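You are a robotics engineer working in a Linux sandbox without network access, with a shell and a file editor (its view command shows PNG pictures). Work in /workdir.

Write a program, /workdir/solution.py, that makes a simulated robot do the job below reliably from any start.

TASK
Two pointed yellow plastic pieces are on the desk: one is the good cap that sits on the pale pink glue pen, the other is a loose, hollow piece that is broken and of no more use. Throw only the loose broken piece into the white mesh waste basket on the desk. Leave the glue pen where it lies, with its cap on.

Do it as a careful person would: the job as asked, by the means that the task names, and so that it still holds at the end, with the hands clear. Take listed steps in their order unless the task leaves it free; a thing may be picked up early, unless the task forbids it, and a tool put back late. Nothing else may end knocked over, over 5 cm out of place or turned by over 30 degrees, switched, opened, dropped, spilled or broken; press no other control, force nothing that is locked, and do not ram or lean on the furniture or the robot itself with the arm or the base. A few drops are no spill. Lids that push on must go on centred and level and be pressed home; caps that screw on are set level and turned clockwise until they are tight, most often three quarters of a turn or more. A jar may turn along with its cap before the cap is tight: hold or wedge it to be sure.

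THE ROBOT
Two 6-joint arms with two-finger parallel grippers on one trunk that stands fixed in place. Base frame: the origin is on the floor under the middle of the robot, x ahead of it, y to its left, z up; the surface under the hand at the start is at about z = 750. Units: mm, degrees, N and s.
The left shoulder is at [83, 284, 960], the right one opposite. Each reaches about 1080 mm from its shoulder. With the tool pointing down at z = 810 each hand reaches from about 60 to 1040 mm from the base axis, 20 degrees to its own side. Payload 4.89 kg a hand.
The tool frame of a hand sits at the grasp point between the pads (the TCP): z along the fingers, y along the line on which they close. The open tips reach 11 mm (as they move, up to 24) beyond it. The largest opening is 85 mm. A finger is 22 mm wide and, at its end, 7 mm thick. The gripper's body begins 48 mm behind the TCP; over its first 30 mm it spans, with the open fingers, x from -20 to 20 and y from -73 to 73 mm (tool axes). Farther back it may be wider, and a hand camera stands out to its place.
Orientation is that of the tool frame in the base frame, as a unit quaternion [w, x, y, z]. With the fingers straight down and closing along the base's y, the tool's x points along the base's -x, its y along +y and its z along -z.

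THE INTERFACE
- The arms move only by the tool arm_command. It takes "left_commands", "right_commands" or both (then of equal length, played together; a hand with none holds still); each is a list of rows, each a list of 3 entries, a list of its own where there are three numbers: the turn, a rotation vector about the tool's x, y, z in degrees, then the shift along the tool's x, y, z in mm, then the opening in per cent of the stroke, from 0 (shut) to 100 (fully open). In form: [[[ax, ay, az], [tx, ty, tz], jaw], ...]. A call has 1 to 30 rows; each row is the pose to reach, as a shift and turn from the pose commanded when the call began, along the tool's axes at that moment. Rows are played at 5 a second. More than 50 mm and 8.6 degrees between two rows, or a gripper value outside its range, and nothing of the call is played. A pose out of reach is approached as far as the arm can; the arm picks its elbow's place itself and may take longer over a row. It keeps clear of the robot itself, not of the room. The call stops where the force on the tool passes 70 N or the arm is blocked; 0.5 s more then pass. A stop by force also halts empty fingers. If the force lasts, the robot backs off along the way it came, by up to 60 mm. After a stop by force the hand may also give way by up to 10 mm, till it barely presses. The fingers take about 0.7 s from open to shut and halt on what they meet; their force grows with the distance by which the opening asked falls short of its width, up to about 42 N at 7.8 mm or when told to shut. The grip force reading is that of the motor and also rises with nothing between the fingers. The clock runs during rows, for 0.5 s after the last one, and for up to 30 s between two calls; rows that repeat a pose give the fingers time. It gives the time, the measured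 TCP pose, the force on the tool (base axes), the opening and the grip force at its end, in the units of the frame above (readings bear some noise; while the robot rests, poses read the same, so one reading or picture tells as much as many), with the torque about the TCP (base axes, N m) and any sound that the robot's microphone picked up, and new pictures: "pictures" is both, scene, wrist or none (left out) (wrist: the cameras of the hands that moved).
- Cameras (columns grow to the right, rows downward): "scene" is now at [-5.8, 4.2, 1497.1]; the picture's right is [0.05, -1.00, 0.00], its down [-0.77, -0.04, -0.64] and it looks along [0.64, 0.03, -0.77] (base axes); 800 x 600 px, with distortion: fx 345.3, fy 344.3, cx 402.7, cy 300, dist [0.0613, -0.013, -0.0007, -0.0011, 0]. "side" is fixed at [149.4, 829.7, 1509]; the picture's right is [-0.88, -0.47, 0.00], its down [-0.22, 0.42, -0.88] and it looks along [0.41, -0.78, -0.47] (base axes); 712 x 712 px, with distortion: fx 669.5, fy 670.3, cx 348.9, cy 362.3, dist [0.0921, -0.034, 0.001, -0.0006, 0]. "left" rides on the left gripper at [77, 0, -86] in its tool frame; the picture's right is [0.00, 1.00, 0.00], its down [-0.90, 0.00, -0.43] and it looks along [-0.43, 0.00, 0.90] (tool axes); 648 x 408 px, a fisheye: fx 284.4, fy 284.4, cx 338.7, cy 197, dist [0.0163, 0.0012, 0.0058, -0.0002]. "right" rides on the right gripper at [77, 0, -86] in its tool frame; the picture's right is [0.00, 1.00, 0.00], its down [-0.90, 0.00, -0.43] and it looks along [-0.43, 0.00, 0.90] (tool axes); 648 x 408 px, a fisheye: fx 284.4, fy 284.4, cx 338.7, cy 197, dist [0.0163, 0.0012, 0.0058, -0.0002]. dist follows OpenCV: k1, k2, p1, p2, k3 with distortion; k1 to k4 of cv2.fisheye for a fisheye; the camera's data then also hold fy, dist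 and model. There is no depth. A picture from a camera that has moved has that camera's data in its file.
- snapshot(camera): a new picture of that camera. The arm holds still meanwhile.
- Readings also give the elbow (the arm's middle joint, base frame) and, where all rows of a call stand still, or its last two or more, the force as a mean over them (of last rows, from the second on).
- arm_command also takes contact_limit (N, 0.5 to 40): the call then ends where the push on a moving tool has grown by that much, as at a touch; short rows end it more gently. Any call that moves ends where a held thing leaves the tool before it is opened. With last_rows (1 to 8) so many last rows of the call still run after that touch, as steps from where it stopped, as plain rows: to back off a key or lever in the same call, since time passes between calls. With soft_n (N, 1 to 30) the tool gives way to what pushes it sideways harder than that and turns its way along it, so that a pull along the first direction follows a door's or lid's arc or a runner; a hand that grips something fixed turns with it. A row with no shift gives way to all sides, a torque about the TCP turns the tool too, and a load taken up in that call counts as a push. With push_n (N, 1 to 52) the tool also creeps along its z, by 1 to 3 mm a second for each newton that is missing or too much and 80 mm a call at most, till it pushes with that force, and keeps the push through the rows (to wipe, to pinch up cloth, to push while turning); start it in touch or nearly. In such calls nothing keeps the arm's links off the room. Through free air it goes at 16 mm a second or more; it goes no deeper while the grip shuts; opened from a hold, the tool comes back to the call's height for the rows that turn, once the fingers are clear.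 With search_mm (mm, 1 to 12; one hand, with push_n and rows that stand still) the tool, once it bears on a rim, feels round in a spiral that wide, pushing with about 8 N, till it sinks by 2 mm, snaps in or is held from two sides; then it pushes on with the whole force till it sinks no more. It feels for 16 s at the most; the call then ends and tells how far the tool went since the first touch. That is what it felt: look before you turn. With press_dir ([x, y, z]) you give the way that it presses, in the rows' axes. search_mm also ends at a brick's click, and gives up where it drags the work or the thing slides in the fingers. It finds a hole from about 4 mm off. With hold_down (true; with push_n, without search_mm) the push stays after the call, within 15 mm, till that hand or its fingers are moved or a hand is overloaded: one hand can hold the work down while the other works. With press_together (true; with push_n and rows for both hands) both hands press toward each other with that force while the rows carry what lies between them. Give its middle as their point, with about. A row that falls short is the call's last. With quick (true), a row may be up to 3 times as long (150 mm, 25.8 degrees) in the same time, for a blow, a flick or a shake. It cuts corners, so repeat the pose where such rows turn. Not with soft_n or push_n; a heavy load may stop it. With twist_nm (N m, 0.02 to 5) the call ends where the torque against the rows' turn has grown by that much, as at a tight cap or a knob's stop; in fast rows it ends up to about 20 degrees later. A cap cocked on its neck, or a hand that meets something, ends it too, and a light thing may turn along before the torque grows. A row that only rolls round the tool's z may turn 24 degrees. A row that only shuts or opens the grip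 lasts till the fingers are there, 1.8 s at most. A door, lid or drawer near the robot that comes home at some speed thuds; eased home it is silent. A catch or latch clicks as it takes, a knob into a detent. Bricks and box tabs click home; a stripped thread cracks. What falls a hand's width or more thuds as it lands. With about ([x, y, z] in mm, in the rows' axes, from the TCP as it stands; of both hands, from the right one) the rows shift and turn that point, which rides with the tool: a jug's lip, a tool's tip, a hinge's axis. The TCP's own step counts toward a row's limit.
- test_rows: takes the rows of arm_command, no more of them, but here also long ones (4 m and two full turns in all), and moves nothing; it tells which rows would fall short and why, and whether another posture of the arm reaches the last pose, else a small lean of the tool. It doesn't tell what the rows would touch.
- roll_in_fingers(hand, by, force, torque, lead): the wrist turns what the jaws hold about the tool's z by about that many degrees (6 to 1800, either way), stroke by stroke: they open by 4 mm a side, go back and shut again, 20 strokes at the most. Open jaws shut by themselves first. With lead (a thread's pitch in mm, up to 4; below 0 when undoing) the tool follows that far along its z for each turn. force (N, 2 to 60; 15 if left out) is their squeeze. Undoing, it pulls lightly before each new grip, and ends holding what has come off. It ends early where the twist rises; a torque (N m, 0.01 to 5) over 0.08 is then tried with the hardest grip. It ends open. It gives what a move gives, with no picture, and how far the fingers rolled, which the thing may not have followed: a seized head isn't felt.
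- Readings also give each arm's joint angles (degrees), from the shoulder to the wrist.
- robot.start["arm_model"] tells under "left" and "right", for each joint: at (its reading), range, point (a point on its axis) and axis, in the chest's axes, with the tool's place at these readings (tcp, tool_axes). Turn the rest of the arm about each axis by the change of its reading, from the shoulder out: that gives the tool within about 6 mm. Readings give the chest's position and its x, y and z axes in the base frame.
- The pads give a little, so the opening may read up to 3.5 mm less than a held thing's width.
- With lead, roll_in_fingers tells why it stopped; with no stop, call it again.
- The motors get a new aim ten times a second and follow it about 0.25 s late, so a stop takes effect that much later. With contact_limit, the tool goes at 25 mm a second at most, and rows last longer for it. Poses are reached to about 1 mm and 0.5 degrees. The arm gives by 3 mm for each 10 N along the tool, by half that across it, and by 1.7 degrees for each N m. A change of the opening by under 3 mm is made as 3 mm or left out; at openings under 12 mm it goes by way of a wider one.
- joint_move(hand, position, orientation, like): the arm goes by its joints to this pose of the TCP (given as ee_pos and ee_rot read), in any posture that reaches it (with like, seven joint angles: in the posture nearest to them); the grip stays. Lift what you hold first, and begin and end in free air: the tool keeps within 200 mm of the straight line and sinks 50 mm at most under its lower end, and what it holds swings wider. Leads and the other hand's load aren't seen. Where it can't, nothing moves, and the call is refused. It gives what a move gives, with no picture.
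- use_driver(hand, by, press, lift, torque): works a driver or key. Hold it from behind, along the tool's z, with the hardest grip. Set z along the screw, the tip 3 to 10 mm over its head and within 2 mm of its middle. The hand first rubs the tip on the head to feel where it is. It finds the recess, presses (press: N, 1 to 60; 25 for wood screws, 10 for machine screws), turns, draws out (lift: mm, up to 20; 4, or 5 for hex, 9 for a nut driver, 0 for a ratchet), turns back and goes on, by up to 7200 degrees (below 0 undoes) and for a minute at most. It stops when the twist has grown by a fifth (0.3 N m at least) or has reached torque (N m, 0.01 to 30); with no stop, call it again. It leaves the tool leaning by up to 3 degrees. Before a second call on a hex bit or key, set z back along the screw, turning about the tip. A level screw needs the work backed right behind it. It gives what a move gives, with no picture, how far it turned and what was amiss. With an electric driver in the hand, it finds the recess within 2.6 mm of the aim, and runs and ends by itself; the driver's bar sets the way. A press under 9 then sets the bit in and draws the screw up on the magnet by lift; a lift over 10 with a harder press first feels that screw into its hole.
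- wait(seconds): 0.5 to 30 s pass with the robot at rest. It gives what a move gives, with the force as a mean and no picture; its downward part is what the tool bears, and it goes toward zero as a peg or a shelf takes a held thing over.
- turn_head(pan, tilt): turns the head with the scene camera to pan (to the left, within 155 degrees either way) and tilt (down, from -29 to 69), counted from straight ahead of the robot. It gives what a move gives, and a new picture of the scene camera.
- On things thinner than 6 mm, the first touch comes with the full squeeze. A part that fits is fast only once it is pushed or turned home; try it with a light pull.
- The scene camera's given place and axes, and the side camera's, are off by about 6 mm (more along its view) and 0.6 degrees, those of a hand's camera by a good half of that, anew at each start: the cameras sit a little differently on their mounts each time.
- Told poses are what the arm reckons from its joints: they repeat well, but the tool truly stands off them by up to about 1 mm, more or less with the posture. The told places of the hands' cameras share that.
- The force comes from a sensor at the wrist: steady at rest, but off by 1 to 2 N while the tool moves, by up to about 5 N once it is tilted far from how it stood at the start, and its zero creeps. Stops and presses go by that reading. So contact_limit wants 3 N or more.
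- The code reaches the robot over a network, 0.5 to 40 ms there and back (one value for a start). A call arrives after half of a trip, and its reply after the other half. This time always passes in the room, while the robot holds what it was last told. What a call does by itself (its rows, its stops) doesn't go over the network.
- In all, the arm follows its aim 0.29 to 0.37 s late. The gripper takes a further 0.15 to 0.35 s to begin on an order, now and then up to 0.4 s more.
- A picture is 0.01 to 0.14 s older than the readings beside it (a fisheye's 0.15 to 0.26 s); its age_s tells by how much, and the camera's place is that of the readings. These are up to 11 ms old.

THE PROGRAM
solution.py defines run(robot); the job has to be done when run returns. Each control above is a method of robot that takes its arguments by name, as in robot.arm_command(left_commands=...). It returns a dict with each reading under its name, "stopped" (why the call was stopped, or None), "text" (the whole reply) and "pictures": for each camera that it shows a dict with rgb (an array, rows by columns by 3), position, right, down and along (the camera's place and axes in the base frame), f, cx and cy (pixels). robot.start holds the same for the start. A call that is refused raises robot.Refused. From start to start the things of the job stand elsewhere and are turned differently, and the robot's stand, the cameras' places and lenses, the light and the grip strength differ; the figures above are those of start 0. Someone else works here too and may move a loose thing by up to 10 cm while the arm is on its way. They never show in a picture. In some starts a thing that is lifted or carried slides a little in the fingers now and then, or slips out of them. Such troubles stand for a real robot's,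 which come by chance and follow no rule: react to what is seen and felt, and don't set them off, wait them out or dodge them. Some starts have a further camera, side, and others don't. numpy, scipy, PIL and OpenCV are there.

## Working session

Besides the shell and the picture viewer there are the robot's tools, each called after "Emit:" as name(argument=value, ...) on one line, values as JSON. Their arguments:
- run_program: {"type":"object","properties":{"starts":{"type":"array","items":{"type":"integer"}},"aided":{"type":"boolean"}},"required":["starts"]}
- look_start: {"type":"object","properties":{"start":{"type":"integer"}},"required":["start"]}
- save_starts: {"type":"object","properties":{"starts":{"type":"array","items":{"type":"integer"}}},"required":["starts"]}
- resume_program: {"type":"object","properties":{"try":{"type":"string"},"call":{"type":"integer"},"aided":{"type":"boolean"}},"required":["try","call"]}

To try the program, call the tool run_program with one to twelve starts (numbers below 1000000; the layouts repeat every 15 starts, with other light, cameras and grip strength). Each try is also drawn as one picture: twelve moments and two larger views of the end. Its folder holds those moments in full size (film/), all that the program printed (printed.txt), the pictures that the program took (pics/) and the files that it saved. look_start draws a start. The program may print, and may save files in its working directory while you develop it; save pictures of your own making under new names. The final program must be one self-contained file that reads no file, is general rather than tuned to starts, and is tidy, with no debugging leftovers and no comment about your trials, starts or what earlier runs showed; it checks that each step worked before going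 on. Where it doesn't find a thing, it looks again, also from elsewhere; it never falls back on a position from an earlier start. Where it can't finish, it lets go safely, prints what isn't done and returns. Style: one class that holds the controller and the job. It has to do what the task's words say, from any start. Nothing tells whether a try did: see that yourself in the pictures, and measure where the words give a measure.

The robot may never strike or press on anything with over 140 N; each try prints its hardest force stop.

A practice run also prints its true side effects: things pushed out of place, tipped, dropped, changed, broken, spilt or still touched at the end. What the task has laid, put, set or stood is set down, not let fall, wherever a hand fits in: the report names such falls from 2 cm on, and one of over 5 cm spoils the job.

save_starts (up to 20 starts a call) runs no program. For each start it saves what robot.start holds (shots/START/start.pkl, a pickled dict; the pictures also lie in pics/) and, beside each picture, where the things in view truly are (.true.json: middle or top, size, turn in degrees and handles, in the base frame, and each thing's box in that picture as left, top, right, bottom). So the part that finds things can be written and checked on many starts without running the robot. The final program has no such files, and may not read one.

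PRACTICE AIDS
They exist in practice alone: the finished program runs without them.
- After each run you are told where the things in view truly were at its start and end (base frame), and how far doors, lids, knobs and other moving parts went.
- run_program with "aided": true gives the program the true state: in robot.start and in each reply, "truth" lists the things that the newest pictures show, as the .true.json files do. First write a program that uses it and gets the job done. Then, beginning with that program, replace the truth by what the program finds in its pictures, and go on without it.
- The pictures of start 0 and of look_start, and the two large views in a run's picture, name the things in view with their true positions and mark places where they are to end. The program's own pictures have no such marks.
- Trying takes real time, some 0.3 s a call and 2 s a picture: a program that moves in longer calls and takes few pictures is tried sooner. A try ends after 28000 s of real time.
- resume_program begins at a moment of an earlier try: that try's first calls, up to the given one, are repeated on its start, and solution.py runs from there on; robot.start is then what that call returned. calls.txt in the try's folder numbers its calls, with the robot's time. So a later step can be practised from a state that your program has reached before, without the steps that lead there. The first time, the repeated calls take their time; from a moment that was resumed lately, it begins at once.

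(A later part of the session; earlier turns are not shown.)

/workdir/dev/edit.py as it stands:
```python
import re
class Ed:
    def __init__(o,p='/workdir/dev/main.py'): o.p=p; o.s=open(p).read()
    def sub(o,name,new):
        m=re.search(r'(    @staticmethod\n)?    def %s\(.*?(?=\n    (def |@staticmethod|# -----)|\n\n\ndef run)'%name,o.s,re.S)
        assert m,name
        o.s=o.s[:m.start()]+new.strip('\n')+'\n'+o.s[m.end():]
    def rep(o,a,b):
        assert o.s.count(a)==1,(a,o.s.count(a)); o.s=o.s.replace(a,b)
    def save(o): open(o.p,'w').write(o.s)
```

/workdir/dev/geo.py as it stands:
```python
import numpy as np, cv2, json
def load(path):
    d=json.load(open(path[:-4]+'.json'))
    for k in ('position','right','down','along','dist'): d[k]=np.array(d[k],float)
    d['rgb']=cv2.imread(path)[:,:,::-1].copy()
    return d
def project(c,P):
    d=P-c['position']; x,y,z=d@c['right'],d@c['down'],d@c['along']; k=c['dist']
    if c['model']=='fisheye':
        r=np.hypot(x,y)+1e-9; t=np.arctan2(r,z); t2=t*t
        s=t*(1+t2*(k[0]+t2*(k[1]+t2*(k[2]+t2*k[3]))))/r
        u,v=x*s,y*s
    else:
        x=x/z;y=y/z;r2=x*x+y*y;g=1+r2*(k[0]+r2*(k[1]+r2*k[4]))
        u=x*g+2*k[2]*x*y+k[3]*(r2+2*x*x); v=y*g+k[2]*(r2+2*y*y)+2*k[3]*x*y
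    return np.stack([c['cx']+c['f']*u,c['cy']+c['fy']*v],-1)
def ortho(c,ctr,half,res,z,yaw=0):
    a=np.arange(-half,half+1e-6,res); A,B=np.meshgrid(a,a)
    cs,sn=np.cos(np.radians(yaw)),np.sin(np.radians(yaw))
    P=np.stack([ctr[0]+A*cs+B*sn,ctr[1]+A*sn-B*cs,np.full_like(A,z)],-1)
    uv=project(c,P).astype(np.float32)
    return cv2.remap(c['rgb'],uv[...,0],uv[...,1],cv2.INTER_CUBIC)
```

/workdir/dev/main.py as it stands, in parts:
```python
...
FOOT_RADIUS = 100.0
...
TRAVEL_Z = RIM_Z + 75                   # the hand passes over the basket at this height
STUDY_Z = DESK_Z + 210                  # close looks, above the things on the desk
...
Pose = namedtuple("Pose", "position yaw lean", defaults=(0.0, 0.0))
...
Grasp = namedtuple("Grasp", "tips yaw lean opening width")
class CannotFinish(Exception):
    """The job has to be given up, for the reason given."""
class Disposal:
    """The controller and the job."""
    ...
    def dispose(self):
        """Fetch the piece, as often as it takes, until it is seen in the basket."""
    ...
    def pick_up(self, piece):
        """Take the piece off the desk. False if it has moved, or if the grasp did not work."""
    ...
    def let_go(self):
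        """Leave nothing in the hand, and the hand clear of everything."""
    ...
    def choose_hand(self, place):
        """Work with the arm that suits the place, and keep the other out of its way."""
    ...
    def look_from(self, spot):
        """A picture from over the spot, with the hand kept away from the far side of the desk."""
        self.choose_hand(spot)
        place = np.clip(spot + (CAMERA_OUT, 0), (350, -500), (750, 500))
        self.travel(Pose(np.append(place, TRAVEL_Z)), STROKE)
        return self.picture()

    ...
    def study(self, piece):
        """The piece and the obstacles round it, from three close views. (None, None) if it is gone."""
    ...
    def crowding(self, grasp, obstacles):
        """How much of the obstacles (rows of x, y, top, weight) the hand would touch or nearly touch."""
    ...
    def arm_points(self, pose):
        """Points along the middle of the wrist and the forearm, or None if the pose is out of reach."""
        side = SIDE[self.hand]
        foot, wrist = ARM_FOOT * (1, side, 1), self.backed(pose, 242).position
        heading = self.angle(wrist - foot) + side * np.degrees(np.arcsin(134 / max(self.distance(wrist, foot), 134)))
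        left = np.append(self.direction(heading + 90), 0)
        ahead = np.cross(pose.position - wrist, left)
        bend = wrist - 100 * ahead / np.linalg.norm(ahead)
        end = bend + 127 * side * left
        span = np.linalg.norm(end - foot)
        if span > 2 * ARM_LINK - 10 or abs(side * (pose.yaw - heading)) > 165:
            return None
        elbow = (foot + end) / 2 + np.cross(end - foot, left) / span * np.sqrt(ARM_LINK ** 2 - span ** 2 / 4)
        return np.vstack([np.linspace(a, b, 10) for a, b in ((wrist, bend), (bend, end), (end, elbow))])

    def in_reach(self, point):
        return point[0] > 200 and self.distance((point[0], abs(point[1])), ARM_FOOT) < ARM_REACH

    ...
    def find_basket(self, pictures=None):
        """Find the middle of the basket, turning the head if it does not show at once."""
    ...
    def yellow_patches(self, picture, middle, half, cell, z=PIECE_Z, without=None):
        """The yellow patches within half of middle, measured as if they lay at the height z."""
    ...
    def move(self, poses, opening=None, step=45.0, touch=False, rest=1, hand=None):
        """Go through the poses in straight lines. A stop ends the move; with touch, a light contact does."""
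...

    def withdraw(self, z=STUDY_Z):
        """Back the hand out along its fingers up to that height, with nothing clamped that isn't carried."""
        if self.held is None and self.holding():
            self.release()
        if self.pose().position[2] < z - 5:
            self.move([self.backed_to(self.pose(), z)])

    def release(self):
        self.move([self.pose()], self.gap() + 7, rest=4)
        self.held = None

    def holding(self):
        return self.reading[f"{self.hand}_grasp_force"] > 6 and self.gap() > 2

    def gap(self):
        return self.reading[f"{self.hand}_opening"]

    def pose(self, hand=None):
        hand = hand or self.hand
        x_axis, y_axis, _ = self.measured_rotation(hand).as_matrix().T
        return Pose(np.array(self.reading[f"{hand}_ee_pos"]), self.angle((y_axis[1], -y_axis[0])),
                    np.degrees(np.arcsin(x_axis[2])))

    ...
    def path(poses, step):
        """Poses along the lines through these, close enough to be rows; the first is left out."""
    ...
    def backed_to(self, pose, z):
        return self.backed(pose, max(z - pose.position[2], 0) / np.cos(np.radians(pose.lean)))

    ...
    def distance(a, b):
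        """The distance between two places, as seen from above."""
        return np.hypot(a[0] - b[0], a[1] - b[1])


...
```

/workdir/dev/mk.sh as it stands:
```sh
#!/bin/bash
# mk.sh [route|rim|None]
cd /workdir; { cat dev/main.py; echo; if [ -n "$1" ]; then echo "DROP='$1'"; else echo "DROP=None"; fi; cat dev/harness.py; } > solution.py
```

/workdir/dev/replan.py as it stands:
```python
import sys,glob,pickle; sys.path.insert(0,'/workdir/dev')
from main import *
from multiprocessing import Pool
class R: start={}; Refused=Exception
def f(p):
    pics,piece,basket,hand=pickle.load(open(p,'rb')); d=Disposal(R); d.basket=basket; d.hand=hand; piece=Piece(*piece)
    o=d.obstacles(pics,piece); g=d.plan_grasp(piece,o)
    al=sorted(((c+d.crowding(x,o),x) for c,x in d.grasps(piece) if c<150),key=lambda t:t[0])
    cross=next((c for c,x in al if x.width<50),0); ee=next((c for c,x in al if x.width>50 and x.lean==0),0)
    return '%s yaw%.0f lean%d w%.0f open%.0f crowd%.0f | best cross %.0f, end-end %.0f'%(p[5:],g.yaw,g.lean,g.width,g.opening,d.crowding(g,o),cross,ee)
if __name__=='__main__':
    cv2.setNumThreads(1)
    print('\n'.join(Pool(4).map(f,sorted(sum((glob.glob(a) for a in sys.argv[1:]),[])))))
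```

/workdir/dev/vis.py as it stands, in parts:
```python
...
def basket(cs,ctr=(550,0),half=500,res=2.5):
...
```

View /workdir/pics/fp.png

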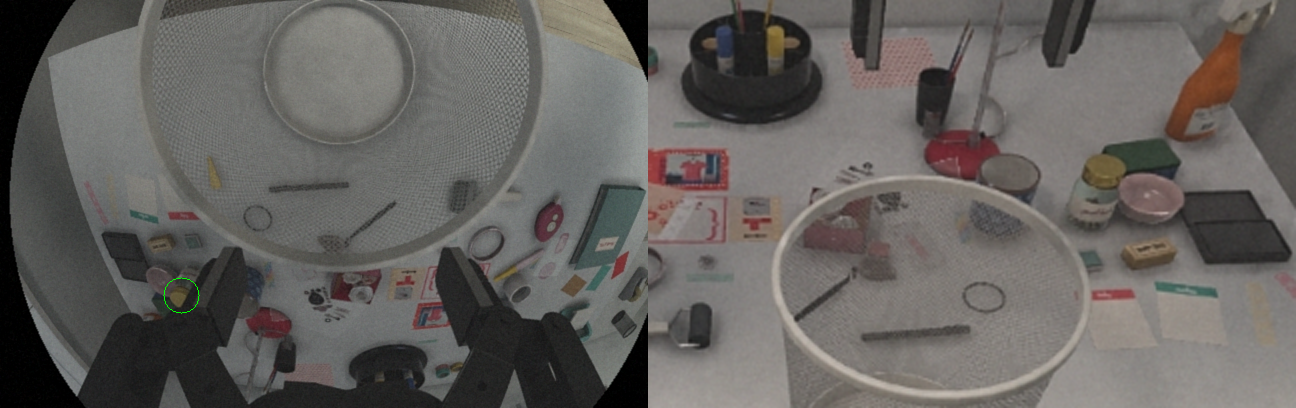

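```bash
cd /workdir && python3 - <<'E' 2>&1 | tail -5
import sys,glob; sys.path.insert(0,'dev')
from geo import *
from scipy.optimize import least_squares
def ray(c,u,v):
    f=lambda d: project(c,c['position']+c['along']+d[0]*c['right']+d[1]*c['down'])-(u,v)
    d=least_squares(f,[0,0]).x; r=c['along']+d[0]*c['right']+d[1]*c['down']; return r/np.linalg.norm(r)
a=load(sorted(glob.glob('runs/008_start30/pics/*scene.png'))[-1]); b=load('shots/0/pics/000_side.png')
def red(c,box):
    r=c['rgb'].astype(int); m=(r[...,0]>1.7*r[...,1]+10); x0,y0,x1,y1=box; v,u=np.nonzero(m[y0:y1,x0:x1]); return u.mean()+x0,v.mean()+y0
pa=red(a,(380,20,520,130)); pb=red(b,(120,180,210,260))
ra,rb=ray(a,*pa),ray(b,*pb); t=np.linalg.lstsq(np.c_[ra,-rb],b['position']-a['position'],rcond=None)[0]; print(a['position']+t[0]*ra,b['position']+t[1]*rb)
E
python3 - <<'E'
import sys; sys.path.insert(0,'/workdir/dev')
from edit import Ed
e=Ed()
e.rep("        self.tried = []\n","        self.tried = []\n        self.false_leads = []\n")
e.rep('''    def pick_up(self, piece):
        """Take the piece off the desk. False if it has moved, or if the grasp did not work."""
        self.choose_hand(piece.middle)
        if self.distance(piece.middle, self.basket) < 400:
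            self.find_basket()
        piece, obstacles = self.study(piece)
        if piece is None:
            return False
''','''    def pick_up(self, lead):
        """Take the piece off the desk. False if it is not where it seemed, or if the grasp did not work."""
        self.choose_hand(lead.middle)
        if self.distance(lead.middle, self.basket) < 400:
            self.find_basket()
        piece, obstacles = self.study(lead)
        if piece is None:
            self.false_leads.append(lead.middle)
            return False
''')
e.rep('''        pieces = [piece for piece in pieces if piece is not cap and self.in_reach(piece.middle)]
''','''        pieces = [piece for piece in pieces if piece is not cap and self.in_reach(piece.middle)
                  and sum(self.distance(piece.middle, lead) < 20 for lead in self.false_leads) < 2]
''')
e.save()
E
sed -n 1,260p dev/main.py
```

```text
    return func(*args, **kwargs)
    raise ValueError("Residuals are not finite in the initial point.")
ValueError: Residuals are not finite in the initial point.
"""Throw the loose yellow piece into the mesh waste basket and leave the glue pen as it lies.

Lengths are in mm and angles in degrees, in the base frame unless said otherwise.
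"""
from collections import namedtuple
from itertools import product

import cv2
import numpy as np
from scipy import ndimage
from scipy.spatial.transform import Rotation

# The things of the job.
DESK_Z = 750.0
PIECE_LENGTH = 59.0
PIECE_Z = DESK_Z + 4                    # middle of the piece when it lies flat
RIM_Z = DESK_Z + 286
RIM_EDGES = (122.0, 130.0)              # inner and outer radius of the basket's rim
FOOT_RADIUS = 100.0

# The robot.
SIDE = {"left": 1, "right": -1}
STROKE = 85.0
ARM_FOOT = np.array([60.0, 420.0, 960.0])   # where the left arm's first two axes meet
ARM_REACH = 1030.0                      # from there to the desk, with the tool leaning outward
ARM_LINK = 408.0                        # upper arm and forearm are both about this long
ARM_RADIUS = 50.0
CAMERA_OUT = 77.0                       # hand camera, along the tool's x
# Steps in which its true place is sought, in tool axes: right, down and, twice as long, along its view.
CAMERA_PLAY = np.array([(0, 1, 0), (-0.9, 0, -0.43), (-0.86, 0, 1.8)])

# The way of working.
TRAVEL_Z = RIM_Z + 75                   # the hand passes over the basket at this height
STUDY_Z = DESK_Z + 210                  # close looks, above the things on the desk
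RELEASE_Z = RIM_Z - 45
HOVER = 55.0                            # last look, this far short of the grasp
SQUEEZE = 6.0                           # the opening asked falls short of the width by this
TOUCH_N = 3.0
ATTEMPTS = 10

# A hand's pose: yaw turns it about the vertical, lean about the line on which the fingers close.
Pose = namedtuple("Pose", "position yaw lean", defaults=(0.0, 0.0))
# A pointed yellow thing: axis runs from its tip to its wide end, area holds the points that it
# covers, barrel tells how much a pink pen barrel seems to join the wide end (0 to 1).
Piece = namedtuple("Piece", "middle axis length area barrel")
# tips is the point midway between the ends of the fingers.
Grasp = namedtuple("Grasp", "tips yaw lean opening width")


class CannotFinish(Exception):
    """The job has to be given up, for the reason given."""


class Disposal:
    """The controller and the job."""

    def __init__(self, robot):
        self.robot = robot
        self.reading = robot.start
        self.hand = None
        self.opening = {hand: STROKE for hand in SIDE}
        self.mount_error = {hand: np.zeros(3) for hand in SIDE}
        self.basket = None
        self.cap = None
        self.held = None
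        self.tried = []
        self.false_leads = []

    # ---------------------------------------------------------------- the job

    def run(self):
        try:
            self.dispose()
            print("Done: the loose piece lies in the basket.")
            if not self.pen_is_capped():
                print("Not confirmed: the glue pen with its cap was not seen at the end.")
        except (CannotFinish, self.robot.Refused) as reason:
            print(f"Not done: the loose piece is not known to be in the basket ({reason}).")
            self.let_go()

    def dispose(self):
        """Fetch the piece, as often as it takes, until it is seen in the basket."""
        self.find_basket(self.reading["pictures"])
        place = self.first_guess()
        self.choose_hand(place)
        for _ in range(ATTEMPTS):
            piece = self.search(place)
            if piece is None:
                return
            place = piece.middle[:2]
            if self.pick_up(piece):
                self.throw()
                place = self.pose().position[:2]
            self.withdraw()
        if not self.lies_in_basket():
            raise CannotFinish("no attempt to bring it there worked")

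    def first_guess(self):
        """Where to look first: at the likeliest yellow patch in the pictures of the start."""
        patches = [patch for camera in ("scene", *SIDE)
                   for patch in self.yellow_patches(self.reading["pictures"][camera], (700, 0), 600, 2.0)
                   if self.in_reach(patch.middle)]
        if not patches:
            return self.basket + (250, 0)
        return min(patches, key=lambda p: abs(p.length - PIECE_LENGTH) - 30 * p.barrel).middle[:2]

    def search(self, place):
        """The loose piece on the desk, or None if it lies in the basket. Looks from place outward."""
        if self.distance(place, self.basket) < 250 and self.lies_in_basket():
            return None
        others = [np.array(spot) for spot in product((350, 620), (-450, 450))]
        others += [self.basket + 250 * self.direction(angle) for angle in (-110, -50, 0, 50, 110)]
        others.sort(key=lambda spot: (self.hand_for(spot) != self.hand, self.distance(spot, place)))
        for spot in [place - (100, 0), *others]:
            picture = self.look_from(spot)
            piece = self.loose_piece(picture, picture["position"][:2] + (130, 0), 400, 1.2)
            if piece is not None and self.distance(piece.middle, self.basket) > FOOT_RADIUS:
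                return piece
            if piece is not None and self.lies_in_basket():
                return None
        if self.lies_in_basket():
            return None
        raise CannotFinish("it was not found on the desk")

    def pick_up(self, lead):
        """Take the piece off the desk. False if it is not where it seemed, or if the grasp did not work."""
        self.choose_hand(lead.middle)
        if self.distance(lead.middle, self.basket) < 400:
            self.find_basket()
        piece, obstacles = self.study(lead)
        if piece is None:
            self.false_leads.append(lead.middle)
            return False
        grasp = self.plan_grasp(piece, obstacles)
        self.tried.append(grasp)

        over = self.backed(self.grasp_pose(grasp), HOVER)
        if not (self.feel_along(self.route(self.backed_to(over, STUDY_Z))) and self.feel_along([over], grasp.opening)):
            return False
        picture = self.picture()
        seen = self.loose_piece(picture, piece.middle, 110, 0.6, piece.middle[2])
        if seen is None:
            return self.yellow_share(picture, piece) > 0.5 and self.close_on(piece, grasp)
        if self.distance(seen.middle, piece.middle) > 8 or abs(seen.axis @ piece.axis) < 0.96:
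            return False
        return self.close_on(seen, grasp._replace(tips=grasp.tips + seen.middle - piece.middle))

    def close_on(self, piece, grasp):
        """Feel down round the piece, grip it, lift it and see that it came along."""
        pose = self.grasp_pose(grasp)
        self.move([self.backed(pose, -6)], step=5, touch=True)
        if self.pose().position[2] - pose.position[2] > 6 or self.yellow_share(self.picture(), piece) < 0.3:
            return False

        # The tips move outward as the fingers close.
        self.move([self.backed(self.pose(), 0.7 + self.finger_reach(grasp.width) - self.finger_reach(grasp.opening))])
        for _ in range(5):
            self.move([self.pose()], max(min(self.gap(), grasp.width) - SQUEEZE, 0), rest=3)
            if self.holding() and self.gap() - self.opening[self.hand] > SQUEEZE / 2:
                break
        if not self.holding() or self.gap() > grasp.width + 5:
            return False

        self.held = gripped = self.pose()
        self.move([self.backed(gripped, HOVER)], step=20)
        if self.holding() and self.yellow_share(self.picture(), piece, self.pose().position - gripped.position) > 0.15:
            return True
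        self.put_back()
        return False

    def throw(self):
        """Carry the piece into the mouth of the basket and let it go, unless it slips out before."""
        for _ in range(4):
            aim = self.basket
            self.withdraw()
            if self.holding():
                self.travel(Pose(np.append(aim, TRAVEL_Z)))
            if not self.holding():
                self.held = None
                return
            if self.distance(self.find_basket(), aim) > 20:
                continue
            inside = self.feel_along([Pose(np.append(self.basket, RELEASE_Z))])
            if self.holding() and not (inside and self.distance(self.find_basket(), aim) < 40):
                self.withdraw(TRAVEL_Z)
                continue
            self.release()
            self.withdraw(TRAVEL_Z)
            return
        raise CannotFinish("the hand could not be brought into the basket")

    def lies_in_basket(self):
        """Look into the basket from above: is the piece on its floor?"""
        for shift in ((0, 0), (-30, 30)):
            self.travel(Pose(np.append(self.basket + shift + (CAMERA_OUT, 0), TRAVEL_Z)), STROKE)
            picture = self.picture()
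            self.find_basket({self.hand: picture, "scene": self.picture("scene")})
            for patch in self.yellow_patches(picture, self.basket, 130, 1.0):
                if self.distance(patch.middle, self.basket) < FOOT_RADIUS:
                    return True
        return False

    def pen_is_capped(self):
        """Take the hand off the basket and see that the pen still lies there with its cap."""
        for shift in ((-100, 0), (-200, 60)):
            picture = self.look_from(self.cap.middle[:2] + shift)
            if any(patch.barrel > 0.6 for patch in self.yellow_patches(picture, self.cap.middle, 200, 1.0)):
                return True
        return False

    def put_back(self):
        """Set down what the hand still holds where it was taken."""
        if self.holding():
            if self.distance(self.pose().position, self.held.position) > 30:
                self.withdraw()
                self.travel(self.backed_to(self.held, STUDY_Z))
            self.move([self.held], step=5, touch=True)
        self.release()

    def let_go(self):
        """Leave nothing in the hand, and the hand clear of everything."""
        try:
            if self.held is not None:
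                self.put_back()
            if self.hand is not None:
                self.withdraw(TRAVEL_Z)
        except self.robot.Refused as reason:
            print(f"The hand could not be cleared ({reason}).")

    # ---------------------------------------------------------------- planning

    def hand_for(self, place):
        """The hand on that side of the basket; behind the basket, either will do."""
        beside = place[1] - self.basket[1]
        if self.hand is not None and abs(beside) < 20:
            return self.hand
        return "left" if beside > 0 else "right"

    def choose_hand(self, place):
        """Work with the arm that suits the place, and keep the other out of its way."""
        hand = self.hand_for(place)
        if hand == self.hand:
            return
        if self.hand is not None:
            self.withdraw(TRAVEL_Z)
        idle = "right" if hand == "left" else "left"
        self.move([Pose(np.array([380, SIDE[idle] * 480, TRAVEL_Z + 140]))], STROKE, hand=idle)
        self.hand = hand

    def look_from(self, spot):
        """A picture from over the spot, with the hand kept away from the far side of the desk."""
        self.choose_hand(spot)
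        place = np.clip(spot + (CAMERA_OUT, 0), (350, -500), (750, 500))
        self.travel(Pose(np.append(place, TRAVEL_Z)), STROKE)
        return self.picture()

    def close_views(self, piece):
        """Three close pictures of the piece, each with its pose, from as nearly over it as there is room."""
        across = (self.angle(piece.axis) + 180) % 180 - 90
        inward = self.angle(self.basket - piece.middle[:2])
```

```bash
cd /workdir && grep -A14 -m1 "w 34.1" runs/012_start47/log.txt | cut -c1-120; grep -A16 -m1 "yaw -129" runs/012_start44/log.txt | cut -c1-120 | tail -12; python3 - <<'E'
import sys; sys.path.insert(0,'/workdir/dev')
from main import *
class R: start={}; Refused=Exception
d=Disposal(R); print(d.crowding(Grasp(np.zeros(3),0,0,30,20),np.zeros((0,4))))
ims=[cv2.imread(f'runs/012_start{i}/plan{k}.png') for i,k in ((45,1),(47,2),(46,3),(47,7))]
ims=[cv2.resize(i[60:440,np.r_[60:440,561:941]],None,fx=.85,fy=.85,interpolation=cv2.INTER_AREA) for i in ims]
cv2.imwrite('pics/plans12.png',np.vstack([np.hstack(ims[k:k+2]) for k in (0,2)]))
E
```

```text
   plan_grasp -> Grasp([649.1 -77.2 751.6] yaw 49 lean 10 open 41.6 w 34.1) 
    #43 111.9 left [675.4, -56.5, 960.1] 85.3 0.1 T  
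    #44 113.3 left [673.5, -49.7, 959.8] 85.3 0.0 T  
    #45 119.5 left [657.8, -67.2, 827.8] 41.2 0.1 T  
   loose_piece -> Piece([651.9 -76.6 754. ] ang -172 L 58.9 pink 0.00) ([652.0, -76.0, 753.0], -171.0, 178)
    #47 122.7 left [651.3, -74.9, 777.9] 41.2 0.6 T stopped in row 13 (left hand): the force on the tool changed b 
   yellow_share -> 0.96 
    #49 123.8 left [651.4, -74.8, 779.1] 41.2 0.0   
    #50 125.2 left [651.4, -74.7, 779.6] 28.3 0.4   
    #51 127.2 left [652.0, -74.5, 780.2] 23.5 0.1   
    #52 128.6 left [651.9, -74.5, 781.1] 18.1 1.5   
    #53 130.0 left [652.5, -74.9, 781.7] 10.5 1.3   
    #54 131.4 left [651.9, -74.6, 781.6] 0.0 20.5   
   close_on -> False 
   pick_up -> False 
   yellow_share -> 0.99 
    #120 279.9 left [553.0, 75.8, 771.4] 68.4 0.0   
    #121 282.4 left [554.2, 75.4, 774.5] 52.8 0.3  stopped in row 4 (left hand): the held thing left the tool; th 
    #122 283.9 left [554.4, 75.7, 776.9] 45.6 3.3   
    #123 286.0 left [555.1, 74.8, 778.4] 40.0 0.1  stopped in row 4 (left hand): the held thing left the tool; th 
    #124 288.1 left [556.0, 74.4, 779.8] 34.4 0.1  stopped in row 4 (left hand): the held thing left the tool; th 
    #125 289.5 left [556.4, 74.1, 780.1] 28.8 0.9   
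   close_on -> False 
   pick_up -> False 
    #126 291.3 left [577.5, 98.6, 959.4] 28.3 0.1   
    #127 297.0 left [490.7, -34.5, 1110.5] 85.2 0.1   
   find_basket -> [412. -34.] 
0.0
```

View /workdir/pics/plans12.png

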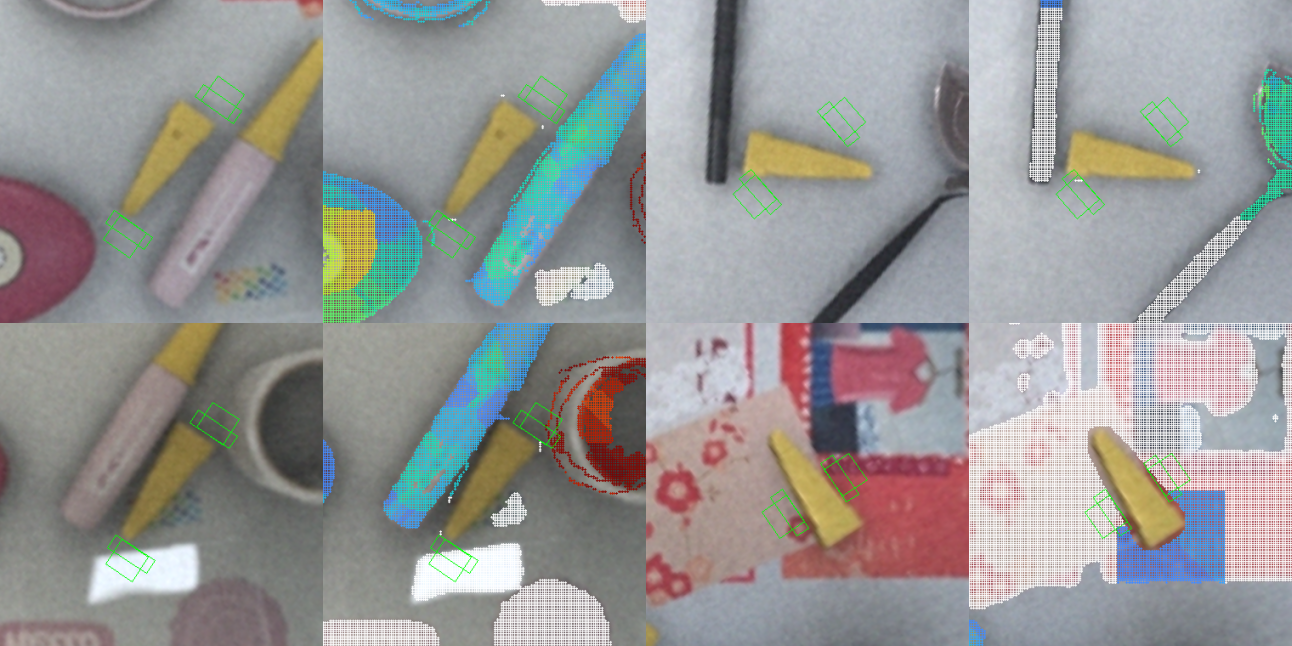

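```bash
cd /workdir && python3 - <<'E'
import sys; sys.path.insert(0,'/workdir/dev')
from edit import Ed
e=Ed()
e.sub('run','''
    def run(self):
        undone = "the loose piece is not known to be in the basket"
        try:
            self.dispose()
            undone = "the loose piece is in the basket, but the glue pen could not be checked"
            self.check_pen()
            print("Done: the loose piece is in the basket, and the glue pen has its cap on.")
        except (CannotFinish, self.robot.Refused) as reason:
            self.let_go()
            print(f"Not done: {undone} ({reason}).")
''')
e.sub('pen_is_capped','''
    def check_pen(self):
        """Take the hand off the basket and see that the pen still lies there with its cap."""
        for shift in ((-100, 0), (-200, 60), (-200, -60)) if self.cap else ():
            picture = self.look_from(self.cap.middle[:2] + shift)
            if any(patch.barrel > 0.6 for patch in self.yellow_patches(picture, self.cap.middle, 200, 1.0)):
                return
        raise CannotFinish("it was not seen with its cap")
''')
e.rep('''        if not self.holding() or self.gap() > grasp.width + 5:
            return False
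''','''        if not self.holding() or self.gap() > grasp.width + 5:
            self.release()
            return False
''')
e.sub('withdraw','''
    def withdraw(self, z=STUDY_Z):
        """Back the hand out along its fingers, up to that height."""
        if self.pose().position[2] < z - 5:
            self.move([self.backed_to(self.pose(), z)])
''')
e.rep('''                if self.distance(patch.middle, self.basket) < FOOT_RADIUS:
                    return True
''','''                if np.linalg.norm(patch.area - self.basket, axis=1).min() < FOOT_RADIUS - 3:
                    return True
''')
e.rep("or abs(side * (pose.yaw - heading)) > 165:","or max(abs(pose.yaw), abs(pose.yaw - heading)) > 165:")
e.save()
s=open('dev/harness.py').read().replace('pen_is_capped','check_pen'); open('dev/harness.py','w').write(s)
s=open('dev/sum.py').read().replace('Done: the loose piece lies in the basket.','Done: the loose piece is in the basket, and the glue pen has its cap on.'); open('dev/sum.py','w').write(s)
E
dev/mk.sh rim
```

```text
(no output)
```

Emit:
run_program(starts=[49,50,51,52,53,54], aided=true)

```text
start 49: the program ran to its end; ended at 453 s after 198 calls; force stops 0; side effects: none; picture: runs/013_start49/film.png
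truly, at the start (base frame, mm): empty tool sheath middle [766.0, 388.0, 754.0], turned -55.0 degrees; waste paper basket middle [420.0, 4.0, 895.0], turned -79.0 degrees; glue pen middle [798.0, 400.0, 757.0], turned -147.0 degrees
truly, at the end (base frame, mm): empty tool sheath middle [365.0, 32.0, 758.0], turned -59.0 degrees; waste paper basket middle [420.0, 4.0, 895.0], turned -79.0 degrees; glue pen middle [798.0, 400.0, 757.0], turned -147.0 degrees; bottle lid middle [952.0, 387.0, 916.0], turned -90.0 degrees; drink bottle middle [952.0, 387.0, 830.0], turned -90.0 degrees; glue pen cap middle [827.0, 356.0, 757.0], turned -147.0 degrees; foam tape roll middle [867.0, 404.0, 771.0], turned -50.0 degrees; tape runner middle [678.0, 428.0, 761.0], turned -93.0 degrees; double-sided tape roll middle [738.0, 278.0, 756.0], turned -90.0 degrees; dotted washi tape strip middle [809.0, 446.0, 750.0], its own corners [[794.0, 456.0, 750.0], [791.0, 441.0, 750.0], [825.0, 436.0, 750.0], [827.0, 451.0, 750.0]], 100% lying open; brayer roller middle [625.0, 255.0, 758.0], turned -90.0 degrees; floral card middle [870.0, 268.0, 751.0], its own corners [[834.0, 321.0, 751.0], [810.0, 248.0, 751.0], [907.0, 216.0, 751.0], [931.0, 288.0, 751.0]], 100% lying open; style card middle [844.0, 234.0, 750.0], turned -90.0 degrees; word label die-cut middle [755.0, 515.0, 750.0], turned -90.0 degrees; lace strip middle [845.0, 223.0, 751.0], its own corners [[803.0, 252.0, 751.0], [797.0, 229.0, 751.0], [886.0, 195.0, 751.0], [893.0, 218.0, 751.0]], 100% lying open; cellophane sleeve middle [801.0, 515.0, 750.0], its own corners [[751.0, 573.0, 750.0], [737.0, 474.0, 750.0], [851.0, 458.0, 750.0], [865.0, 557.0, 750.0]], 100% lying open
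truly, parts that move: tape runner roller turns from 0 (shut) to 360 (open) degrees: -0 at the start, -0 to -0 on the way, -0 at the end; brayer drum turns from 0 (shut) to 360 (open) degrees: -0 at the start, -0.3 to -0 on the way, -0.3 at the end; tweezer leg turns from 0 (shut) to 3 (open) degrees: -0 at the start, -0 to -0 on the way, -0 at the end; album ring half turns from 0 (shut) to 100 (open) degrees: 0 at the start, 0 to 0 on the way, 0 at the end
Done: the loose piece is in the basket, and the glue pen has its cap on.

start 50: the program ran to its end; ended at 408 s after 171 calls; force stops 0; side effects: none; picture: runs/013_start50/film.png
truly, at the start (base frame, mm): empty tool sheath middle [766.0, 338.0, 754.0], turned -55.0 degrees; waste paper basket middle [428.0, -124.0, 895.0], turned -173.0 degrees; glue pen middle [798.0, 350.0, 757.0], turned -147.0 degrees
truly, at the end (base frame, mm): empty tool sheath middle [559.0, -129.0, 754.0], turned -137.0 degrees; waste paper basket middle [427.0, -124.0, 895.0], turned -173.0 degrees; glue pen middle [798.0, 350.0, 757.0], turned -147.0 degrees; organza rose middle [831.0, -38.0, 793.0], turned -102.0 degrees; ribbon rose middle [802.0, -24.0, 777.0], turned -102.0 degrees; lace flower middle [796.0, -57.0, 777.0], turned -102.0 degrees; ribbon rose middle [835.0, -37.0, 775.0], turned -102.0 degrees; kraft tag middle [811.0, -81.0, 774.0], turned -102.0 degrees; tweezer leg middle [676.0, -17.0, 754.0], turned to -0.0 degrees (shut 0.0, open 3.0); leaf-shaped ink pad lid middle [727.0, -99.0, 763.0], turned -117.0 degrees; lamp head middle [1027.0, -173.0, 1135.0], turned to -0.0 degrees (shut -25.0, open 50.0); tweezers middle [684.0, -23.0, 750.0], turned -47.0 degrees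; flower box middle [817.0, -51.0, 771.0], turned -101.0 degrees; metal charm middle [741.0, -72.0, 752.0], turned -99.0 degrees; leaf-shaped ink pad middle [726.0, -100.0, 757.0], turned -117.0 degrees; square ink pad middle [763.0, -101.0, 756.0], turned -105.0 degrees
truly, parts that move: album cover turns from 0 (shut) to 186 (open) degrees: -0 at the start, -0 to -0 on the way, -0 at the end; tape runner roller turns from 0 (shut) to 360 (open) degrees: -0 at the start, -0 to -0 on the way, -0 at the end; brayer drum turns from 0 (shut) to 360 (open) degrees: -0 at the start, -0 to -0 on the way, -0 at the end; tweezer leg turns from 0 (shut) to 3 (open) degrees: -0 at the start, -0 to 0.3 on the way, -0 at the end; album ring half turns from 0 (shut) to 100 (open) degrees: 0 at the start, 0 to 0 on the way, 0 at the end; lamp head turns from -25 (shut) to 50 (open) degrees: -0 at the start, -0 to -0 on the way, -0 at the end
Not done: the loose piece is not known to be in the basket (row 1 steps farther than a row can; nothing moved).

start 51: the program ran to its end; ended at 305 s after 144 calls; force stops 0; side effects: none; picture: runs/013_start51/film.png
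truly, at the start (base frame, mm): empty tool sheath middle [816.0, 388.0, 754.0], turned -55.0 degrees; waste paper basket middle [471.0, -92.0, 895.0], turned -5.0 degrees; glue pen middle [848.0, 400.0, 757.0], turned -147.0 degrees
truly, at the end (base frame, mm): empty tool sheath middle [544.0, -57.0, 757.0], turned 130.0 degrees; waste paper basket middle [471.0, -92.0, 895.0], turned -5.0 degrees; glue pen middle [848.0, 400.0, 757.0], turned -147.0 degrees; bottle lid middle [1002.0, 387.0, 916.0], turned -90.0 degrees; tape runner middle [728.0, 428.0, 761.0], turned -93.0 degrees; double-sided tape roll middle [788.0, 278.0, 756.0], turned -90.0 degrees; brayer roller middle [675.0, 255.0, 758.0], turned -90.0 degrees; glue pen cap middle [877.0, 356.0, 757.0], turned -147.0 degrees; foam tape roll middle [917.0, 404.0, 771.0], turned -50.0 degrees; drink bottle middle [1002.0, 387.0, 830.0], turned -90.0 degrees; dotted washi tape strip middle [859.0, 446.0, 750.0], its own corners [[844.0, 456.0, 750.0], [841.0, 441.0, 750.0], [875.0, 436.0, 750.0], [877.0, 451.0, 750.0]], 100% lying open; word label die-cut middle [805.0, 515.0, 750.0], turned -90.0 degrees; brayer drum middle [675.0, 185.0, 763.0], turned to -0.0 degrees (shut 0.0, open 360.0); net rosette middle [799.0, 180.0, 754.0], turned -90.0 degrees; cellophane sleeve middle [851.0, 515.0, 750.0], its own corners [[801.0, 573.0, 750.0], [787.0, 474.0, 750.0], [901.0, 458.0, 750.0], [915.0, 557.0, 750.0]], 100% lying open; washi tape strip middle [774.0, 176.0, 750.0], its own corners [[767.0, 208.0, 750.0], [766.0, 146.0, 750.0], [781.0, 145.0, 750.0], [782.0, 207.0, 750.0]], 100% lying open
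truly, parts that move: brayer drum turns from 0 (shut) to 360 (open) degrees: -0 at the start, -0 to -0 on the way, -0 at the end; album cover turns from 0 (shut) to 186 (open) degrees: -0 at the start, -0 to -0 on the way, -0 at the end; tape runner roller turns from 0 (shut) to 360 (open) degrees: -0 at the start, -0 to -0 on the way, -0 at the end; tweezer leg turns from 0 (shut) to 3 (open) degrees: -0 at the start, -0 to -0 on the way, -0 at the end; album ring half turns from 0 (shut) to 100 (open) degrees: 0 at the start, 0 to 0 on the way, 0 at the end
Done: the loose piece is in the basket, and the glue pen has its cap on.

start 52: the program ran to its end; ended at 239 s after 118 calls; force stops 0; side effects: tip cover on the floor; picture: runs/013_start52/film.png
truly, at the start (base frame, mm): empty tool sheath middle [766.0, 338.0, 754.0], turned -55.0 degrees; waste paper basket middle [431.0, 10.0, 895.0], turned -87.0 degrees; glue pen middle [798.0, 350.0, 757.0], turned -147.0 degrees
truly, at the end (base frame, mm): empty tool sheath middle [237.0, -290.0, 4.0], turned 179.0 degrees; waste paper basket middle [427.0, 11.0, 895.0], turned -87.0 degrees; glue pen middle [798.0, 350.0, 757.0], turned -147.0 degrees; brayer drum middle [625.0, 135.0, 763.0], turned to -0.0 degrees (shut 0.0, open 360.0); journal pen middle [612.0, -129.0, 756.0], turned 2.0 degrees; tweezer leg middle [676.0, -17.0, 754.0], turned to -0.0 degrees (shut 0.0, open 3.0); tweezers middle [684.0, -22.0, 750.0], turned -47.0 degrees; brayer roller middle [625.0, 205.0, 758.0], turned -90.0 degrees; pen cap middle [616.0, -186.0, 756.0], turned 2.0 degrees; washi tape strip middle [724.0, 126.0, 750.0], its own corners [[717.0, 158.0, 750.0], [716.0, 96.0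, 750.0], [731.0, 95.0, 750.0], [732.0, 157.0, 750.0]], 100% lying open
truly, parts that move: tape runner roller turns from 0 (shut) to 360 (open) degrees: -0 at the start, -0 to -0 on the way, -0 at the end; brayer drum turns from 0 (shut) to 360 (open) degrees: -0 at the start, -0 to -0 on the way, -0 at the end; tweezer leg turns from 0 (shut) to 3 (open) degrees: -0 at the start, -0 to -0 on the way, -0 at the end; album ring half turns from 0 (shut) to 100 (open) degrees: 0 at the start, 0 to 0 on the way, 0 at the end; lamp head turns from -25 (shut) to 50 (open) degrees: -0 at the start, -0 to -0 on the way, -0 at the end; album cover turns from 0 (shut) to 186 (open) degrees: -0 at the start, -0 to -0 on the way, -0 at the end
Not done: the loose piece is not known to be in the basket (it was not found on the desk).

start 53: the program ran to its end; ended at 409 s after 187 calls; force stops 0; side effects: none; picture: runs/013_start53/film.png
truly, at the start (base frame, mm): empty tool sheath middle [816.0, 288.0, 754.0], turned -55.0 degrees; waste paper basket middle [472.0, -134.0, 895.0], turned -100.0 degrees; glue pen middle [848.0, 300.0, 757.0], turned -147.0 degrees
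truly, at the end (base frame, mm): empty tool sheath middle [418.0, -140.0, 757.0], turned 23.0 degrees; waste paper basket middle [472.0, -134.0, 895.0], turned -100.0 degrees; glue pen middle [848.0, 300.0, 757.0], turned -147.0 degrees; bottle lid middle [1002.0, 287.0, 916.0], turned -90.0 degrees; tape runner middle [728.0, 328.0, 761.0], turned -93.0 degrees; double-sided tape roll middle [788.0, 178.0, 756.0], turned -90.0 degrees; brayer roller middle [675.0, 155.0, 758.0], turned -90.0 degrees; glue pen cap middle [877.0, 256.0, 757.0], turned -147.0 degrees; drink bottle middle [1002.0, 287.0, 830.0], turned -90.0 degrees; foam tape roll middle [917.0, 304.0, 771.0], turned -50.0 degrees; dotted washi tape strip middle [859.0, 346.0, 750.0], its own corners [[843.0, 356.0, 750.0], [841.0, 341.0, 750.0], [875.0, 336.0, 750.0], [877.0, 351.0, 750.0]], 100% lying open; brayer drum middle [675.0, 85.0, 763.0], turned to -0.0 degrees (shut 0.0, open 360.0); word label die-cut middle [805.0, 415.0, 750.0], turned -90.0 degrees; net rosette middle [799.0, 80.0, 754.0], turned -90.0 degrees; washi tape strip middle [774.0, 76.0, 750.0], its own corners [[767.0, 108.0, 750.0], [766.0, 46.0, 750.0], [781.0, 45.0, 750.0], [782.0, 107.0, 750.0]], 100% lying open; style card middle [894.0, 134.0, 750.0], turned -90.0 degrees
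truly, parts that move: brayer drum turns from 0 (shut) to 360 (open) degrees: -0 at the start, -0 to -0 on the way, -0 at the end; tape runner roller turns from 0 (shut) to 360 (open) degrees: -0 at the start, -0 to -0 on the way, -0 at the end; tweezer leg turns from 0 (shut) to 3 (open) degrees: -0 at the start, -0 to -0 on the way, -0 at the end; album ring half turns from 0 (shut) to 100 (open) degrees: 0 at the start, 0 to 0 on the way, 0 at the end; ink cleaner bottle trigger turns from 0 (shut) to 20 (open) degrees: -0 at the start, -0 to -0 on the way, -0 at the end
Done: the loose piece is in the basket, and the glue pen has its cap on.

start 54: the program ran to its end; ended at 608 s after 270 calls; force stops 0; side effects: none; picture: runs/013_start54/film.png
truly, at the start (base frame, mm): empty tool sheath middle [766.0, 338.0, 754.0], turned -55.0 degrees; waste paper basket middle [417.0, 0.0, 895.0], turned 96.0 degrees; glue pen middle [798.0, 350.0, 757.0], turned -147.0 degrees
truly, at the end (base frame, mm): empty tool sheath middle [418.0, 21.0, 758.0], turned 15.0 degrees; waste paper basket middle [417.0, 0.0, 895.0], turned 96.0 degrees; glue pen middle [798.0, 350.0, 757.0], turned -147.0 degrees; bottle lid middle [951.0, 338.0, 916.0], turned -90.0 degrees; drink bottle middle [951.0, 338.0, 830.0], turned -90.0 degrees; glue pen cap middle [827.0, 307.0, 757.0], turned -147.0 degrees; foam tape roll middle [867.0, 354.0, 771.0], turned -50.0 degrees; tape runner middle [678.0, 378.0, 761.0], turned -93.0 degrees; double-sided tape roll middle [738.0, 228.0, 756.0], turned -90.0 degrees; dotted washi tape strip middle [809.0, 396.0, 750.0], its own corners [[793.0, 406.0, 750.0], [791.0, 391.0, 750.0], [825.0, 386.0, 750.0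], [827.0, 401.0, 750.0]], 100% lying open; brayer roller middle [625.0, 205.0, 758.0], turned -90.0 degrees; floral card middle [870.0, 219.0, 751.0], its own corners [[834.0, 271.0, 751.0], [810.0, 199.0, 751.0], [906.0, 166.0, 751.0], [931.0, 239.0, 751.0]], 100% lying open; style card middle [844.0, 184.0, 750.0], turned -90.0 degrees; word label die-cut middle [755.0, 465.0, 750.0], turned -90.0 degrees; lace strip middle [845.0, 173.0, 751.0], its own corners [[803.0, 202.0, 751.0], [797.0, 179.0, 751.0], [886.0, 145.0, 751.0], [893.0, 168.0, 751.0]], 100% lying open; net rosette middle [749.0, 130.0, 754.0], turned -90.0 degrees
truly, parts that move: album cover turns from 0 (shut) to 186 (open) degrees: -0 at the start, -0 to -0 on the way, -0 at the end; tape runner roller turns from 0 (shut) to 360 (open) degrees: -0 at the start, -0 to -0 on the way, -0 at the end; brayer drum turns from 0 (shut) to 360 (open) degrees: -0 at the start, -0.1 to -0 on the way, -0.1 at the end; tweezer leg turns from 0 (shut) to 3 (open) degrees: -0 at the start, -0 to -0 on the way, -0 at the end; lamp head turns from -25 (shut) to 50 (open) degrees: -0 at the start, -0 to -0 on the way, -0 at the end; album ring half turns from 0 (shut) to 100 (open) degrees: 0 at the start, 0 to 0 on the way, 0 at the end
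Done: the loose piece is in the basket, and the glue pen has its cap on.
```

```bash
cd /workdir && python3 dev/sum.py 013 | sed 's/lean0//g; s/open[0-9.]*//g' | cut -c1-420; tail -14 runs/013_start50/log.txt | cut -c1-130
```

```text
49 453.0s at([766,388,754],-55,0) yaw35w58.3/c15 | at([748,356,754],-56,0) yaw-56w18.3/c0 OK | 
      DROP at([572,-65,753],-87,178) yaw-88lean20w21.1/c4 OK | 
      DROP at([719,-154,757],106,90) yaw-74w9.6/c2 OK | 
      DROP at([587,46,753],-50,178) yaw-141lean-20w59.2/c4 OK | SLIP@627.4,51.2,1110.3 at([670,283,754],-52,0) yaw-51w16.5/c2 OK | 
      DROP at([582,142,754],142,0) yaw-38w20.8/c0 OK | => [365.0, 32.0, 758.0], -59.0, 0) DONE
50 408.4s at([766,338,754],-55,0) yaw35w58.7/c68 OK | 
      DROP at([488,29,753],13,178) yaw12lean20w21.5/c0 OK | 
      DROP at([747,-36,754],-105,175) yaw-64lean-40w30.9/c3 CLOSEFAIL | at([749,-38,754],-69,174) yaw-29lean-20w31.0/c31 CLOSEFAIL | at([748,-38,753],-32,178) yaw-32lean-10w17.9/c27 OK | 
      DROP at([559,-127,754],-119,0) yaw-141lean-30w20.4/c0 OK | => [559.0, -127.0, 754.0], -119.0, 0) Not done: the loose piece is not known to be in the basket (row 1 steps farther than a row can; nothing moved).
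51 304.8s at([816,388,754],-55,0) yaw35w58.0/c13 OK | 
      DROP at([590,357,753],-93,178) yaw87w20.2/c1 OK | 
      DROP at([628,-162,754],75,0) yaw76lean-30w18.7/c0 OK | 
      DROP at([422,-239,753],-138,178) yaw41lean-10w20.5/c0 OK | 
      DROP at([584,-292,754],-45,0) yaw-46w20.4/c0 OK | 
      DROP => [544.0, -57.0, 757.0], 130.0, 178) DONE
52 239.4s at([766,338,754],-55,0) yaw35w58.0/c29 OK | 
      DROP at([456,186,754],39,0) yaw-142w20.1/c0 OK | 
      DROP at([556,-30,753],104,178) yaw125lean-30w20.4/c0 OK | 
      DROP => [237.0, -290.0, 4.0], 179.0, 0) Not done: the loose piece is not known to be in the basket (it was not found on the desk).
53 408.5s at([816,288,754],-55,0) yaw35w58.3/c6 OK | SLIP@734.9,113.3,1021.1 at([777,51,753],142,178) yaw52w58.7/c2 OK | 
      DROP study:None | at([657,-101,754],173,0) yaw84lean20w59.3/c0 OK | SLIP@610.0,20.0,1110.8 at([424,105,753],179,178) yaw-1w21.2/c0 OK | 
      DROP at([666,-95,754],-13,0) yaw76lean20w58.6/c2 OK | SLIP@682.2,-29.0,960.6 at([777,-20,753],174,178) yaw-6lean-10w20.6/c0 OK | => [418.0, -140.0, 757.0], 23.0, 178) DONE
54 608.3s at([766,338,754],-55,0) yaw35w58.3/c1 OK | SLIP@770.2,340.3,920.2 at([772,314,757],-48,90) yaw-48w9.3/c0 OK | 
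      DROP at([537,219,754],-77,0) yaw-77w20.3/c0 OK | 
      DROP at([737,-17,754],158,0) yaw-22w20.3/c0 OK | SLIP@606.5,63.6,1088.4 looks2 at([608,-42,753],-42,178) yaw-42lean20w18.4/c4 CLOSEFAIL | at([608,-42,753],-42,178) yaw-43lean20w16.7/c0 OK | 
      DROP at([513,-157,754],-157,0) yaw112w58.2/c2 OK | SLIP@497.5,-132.8,1111.9 at([409,-189,753],48,178) yaw48w16.6/c0 SLIP@410.5,-189.5,830.3 CLOSEFAIL | at([443,-170,753],42,178) yaw42lean-10w16.6/c0 OK | => [418.0, 21.0, 758.0], 15.0, 0) DONE
    #159 382.5 left [571.4, -118.5, 776.8] 27.6 0.0   
    #160 384.5 left [571.4, -118.5, 776.8] 14.9 0.0   
    #161 386.6 left [571.7, -118.5, 777.1] 12.7 17.9   
    #162 388.2 left [592.4, -101.0, 824.3] 12.7 17.3   
   yellow_share -> 0.44 
   close_on -> True 
   pick_up -> True 
    #164 390.0 left [654.3, -50.7, 960.3] 12.7 17.3   
    #165 391.6 left [718.7, 2.7, 1104.1] 12.7 17.5   
    #166 393.5 left [654.9, -50.9, 960.3] 12.7 17.2   
    #167 399.7 left [604.8, -92.1, 849.3] 12.7 16.9 T  
    #168 404.0 left [571.7, -118.6, 777.1] 12.4 17.3 T  
    #169 405.7 left [571.7, -118.6, 777.1] 19.5 0.0   
    #170 408.4 left [718.9, 2.6, 1103.5] 19.5 0.0   
```

```bash
cd /workdir && python3 - <<'E'
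import sys; sys.path.insert(0,'/workdir/dev')
from main import *
class R: start={}; Refused=Exception
d=Disposal(R); d.hand='left'; d.basket=np.array([427.,-124])
p=Pose(np.array([654.3,-50.7,960.3]),-141,-30)
print('reachable when backed to travel height:',d.arm_points(d.backed_to(p,TRAVEL_Z)) is not None)
ims=[cv2.imread(f'runs/013_start{i}/plan1.png') for i in (50,52,49,51)]
ims=[cv2.resize(i[100:400,np.r_[100:400,601:901]],None,fx=1.05,fy=1.05,interpolation=cv2.INTER_AREA) for i in ims]
cv2.imwrite('pics/plans13.png',np.vstack([np.hstack(ims[k:k+2]) for k in (0,2)]))
E
python3 dev/replan.py 'runs/01[23]*/plan1.pkl'
```

```text
reachable when backed to travel height: False
012_start43/plan1.pkl yaw36 lean0 w58 open66 crowd2 | best cross 107, end-end 17
012_start44/plan1.pkl yaw35 lean0 w58 open66 crowd3 | best cross 83, end-end 18
012_start45/plan1.pkl yaw35 lean0 w58 open66 crowd59 | best cross 173, end-end 74
012_start46/plan1.pkl yaw35 lean0 w58 open66 crowd7 | best cross 132, end-end 19
012_start47/plan1.pkl yaw36 lean0 w59 open66 crowd6 | best cross 131, end-end 17
012_start48/plan1.pkl yaw35 lean0 w58 open66 crowd3 | best cross 107, end-end 18
013_start49/plan1.pkl yaw35 lean0 w58 open66 crowd15 | best cross 181, end-end 26
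013_start50/plan1.pkl yaw35 lean0 w59 open66 crowd69 | best cross 141, end-end 84
013_start51/plan1.pkl yaw35 lean0 w58 open66 crowd14 | best cross 232, end-end 24
013_start52/plan1.pkl yaw35 lean0 w58 open66 crowd29 | best cross 169, end-end 44
013_start53/plan1.pkl yaw35 lean0 w58 open66 crowd7 | best cross 119, end-end 18
013_start54/plan1.pkl yaw35 lean0 w58 open66 crowd2 | best cross 147, end-end 17
```

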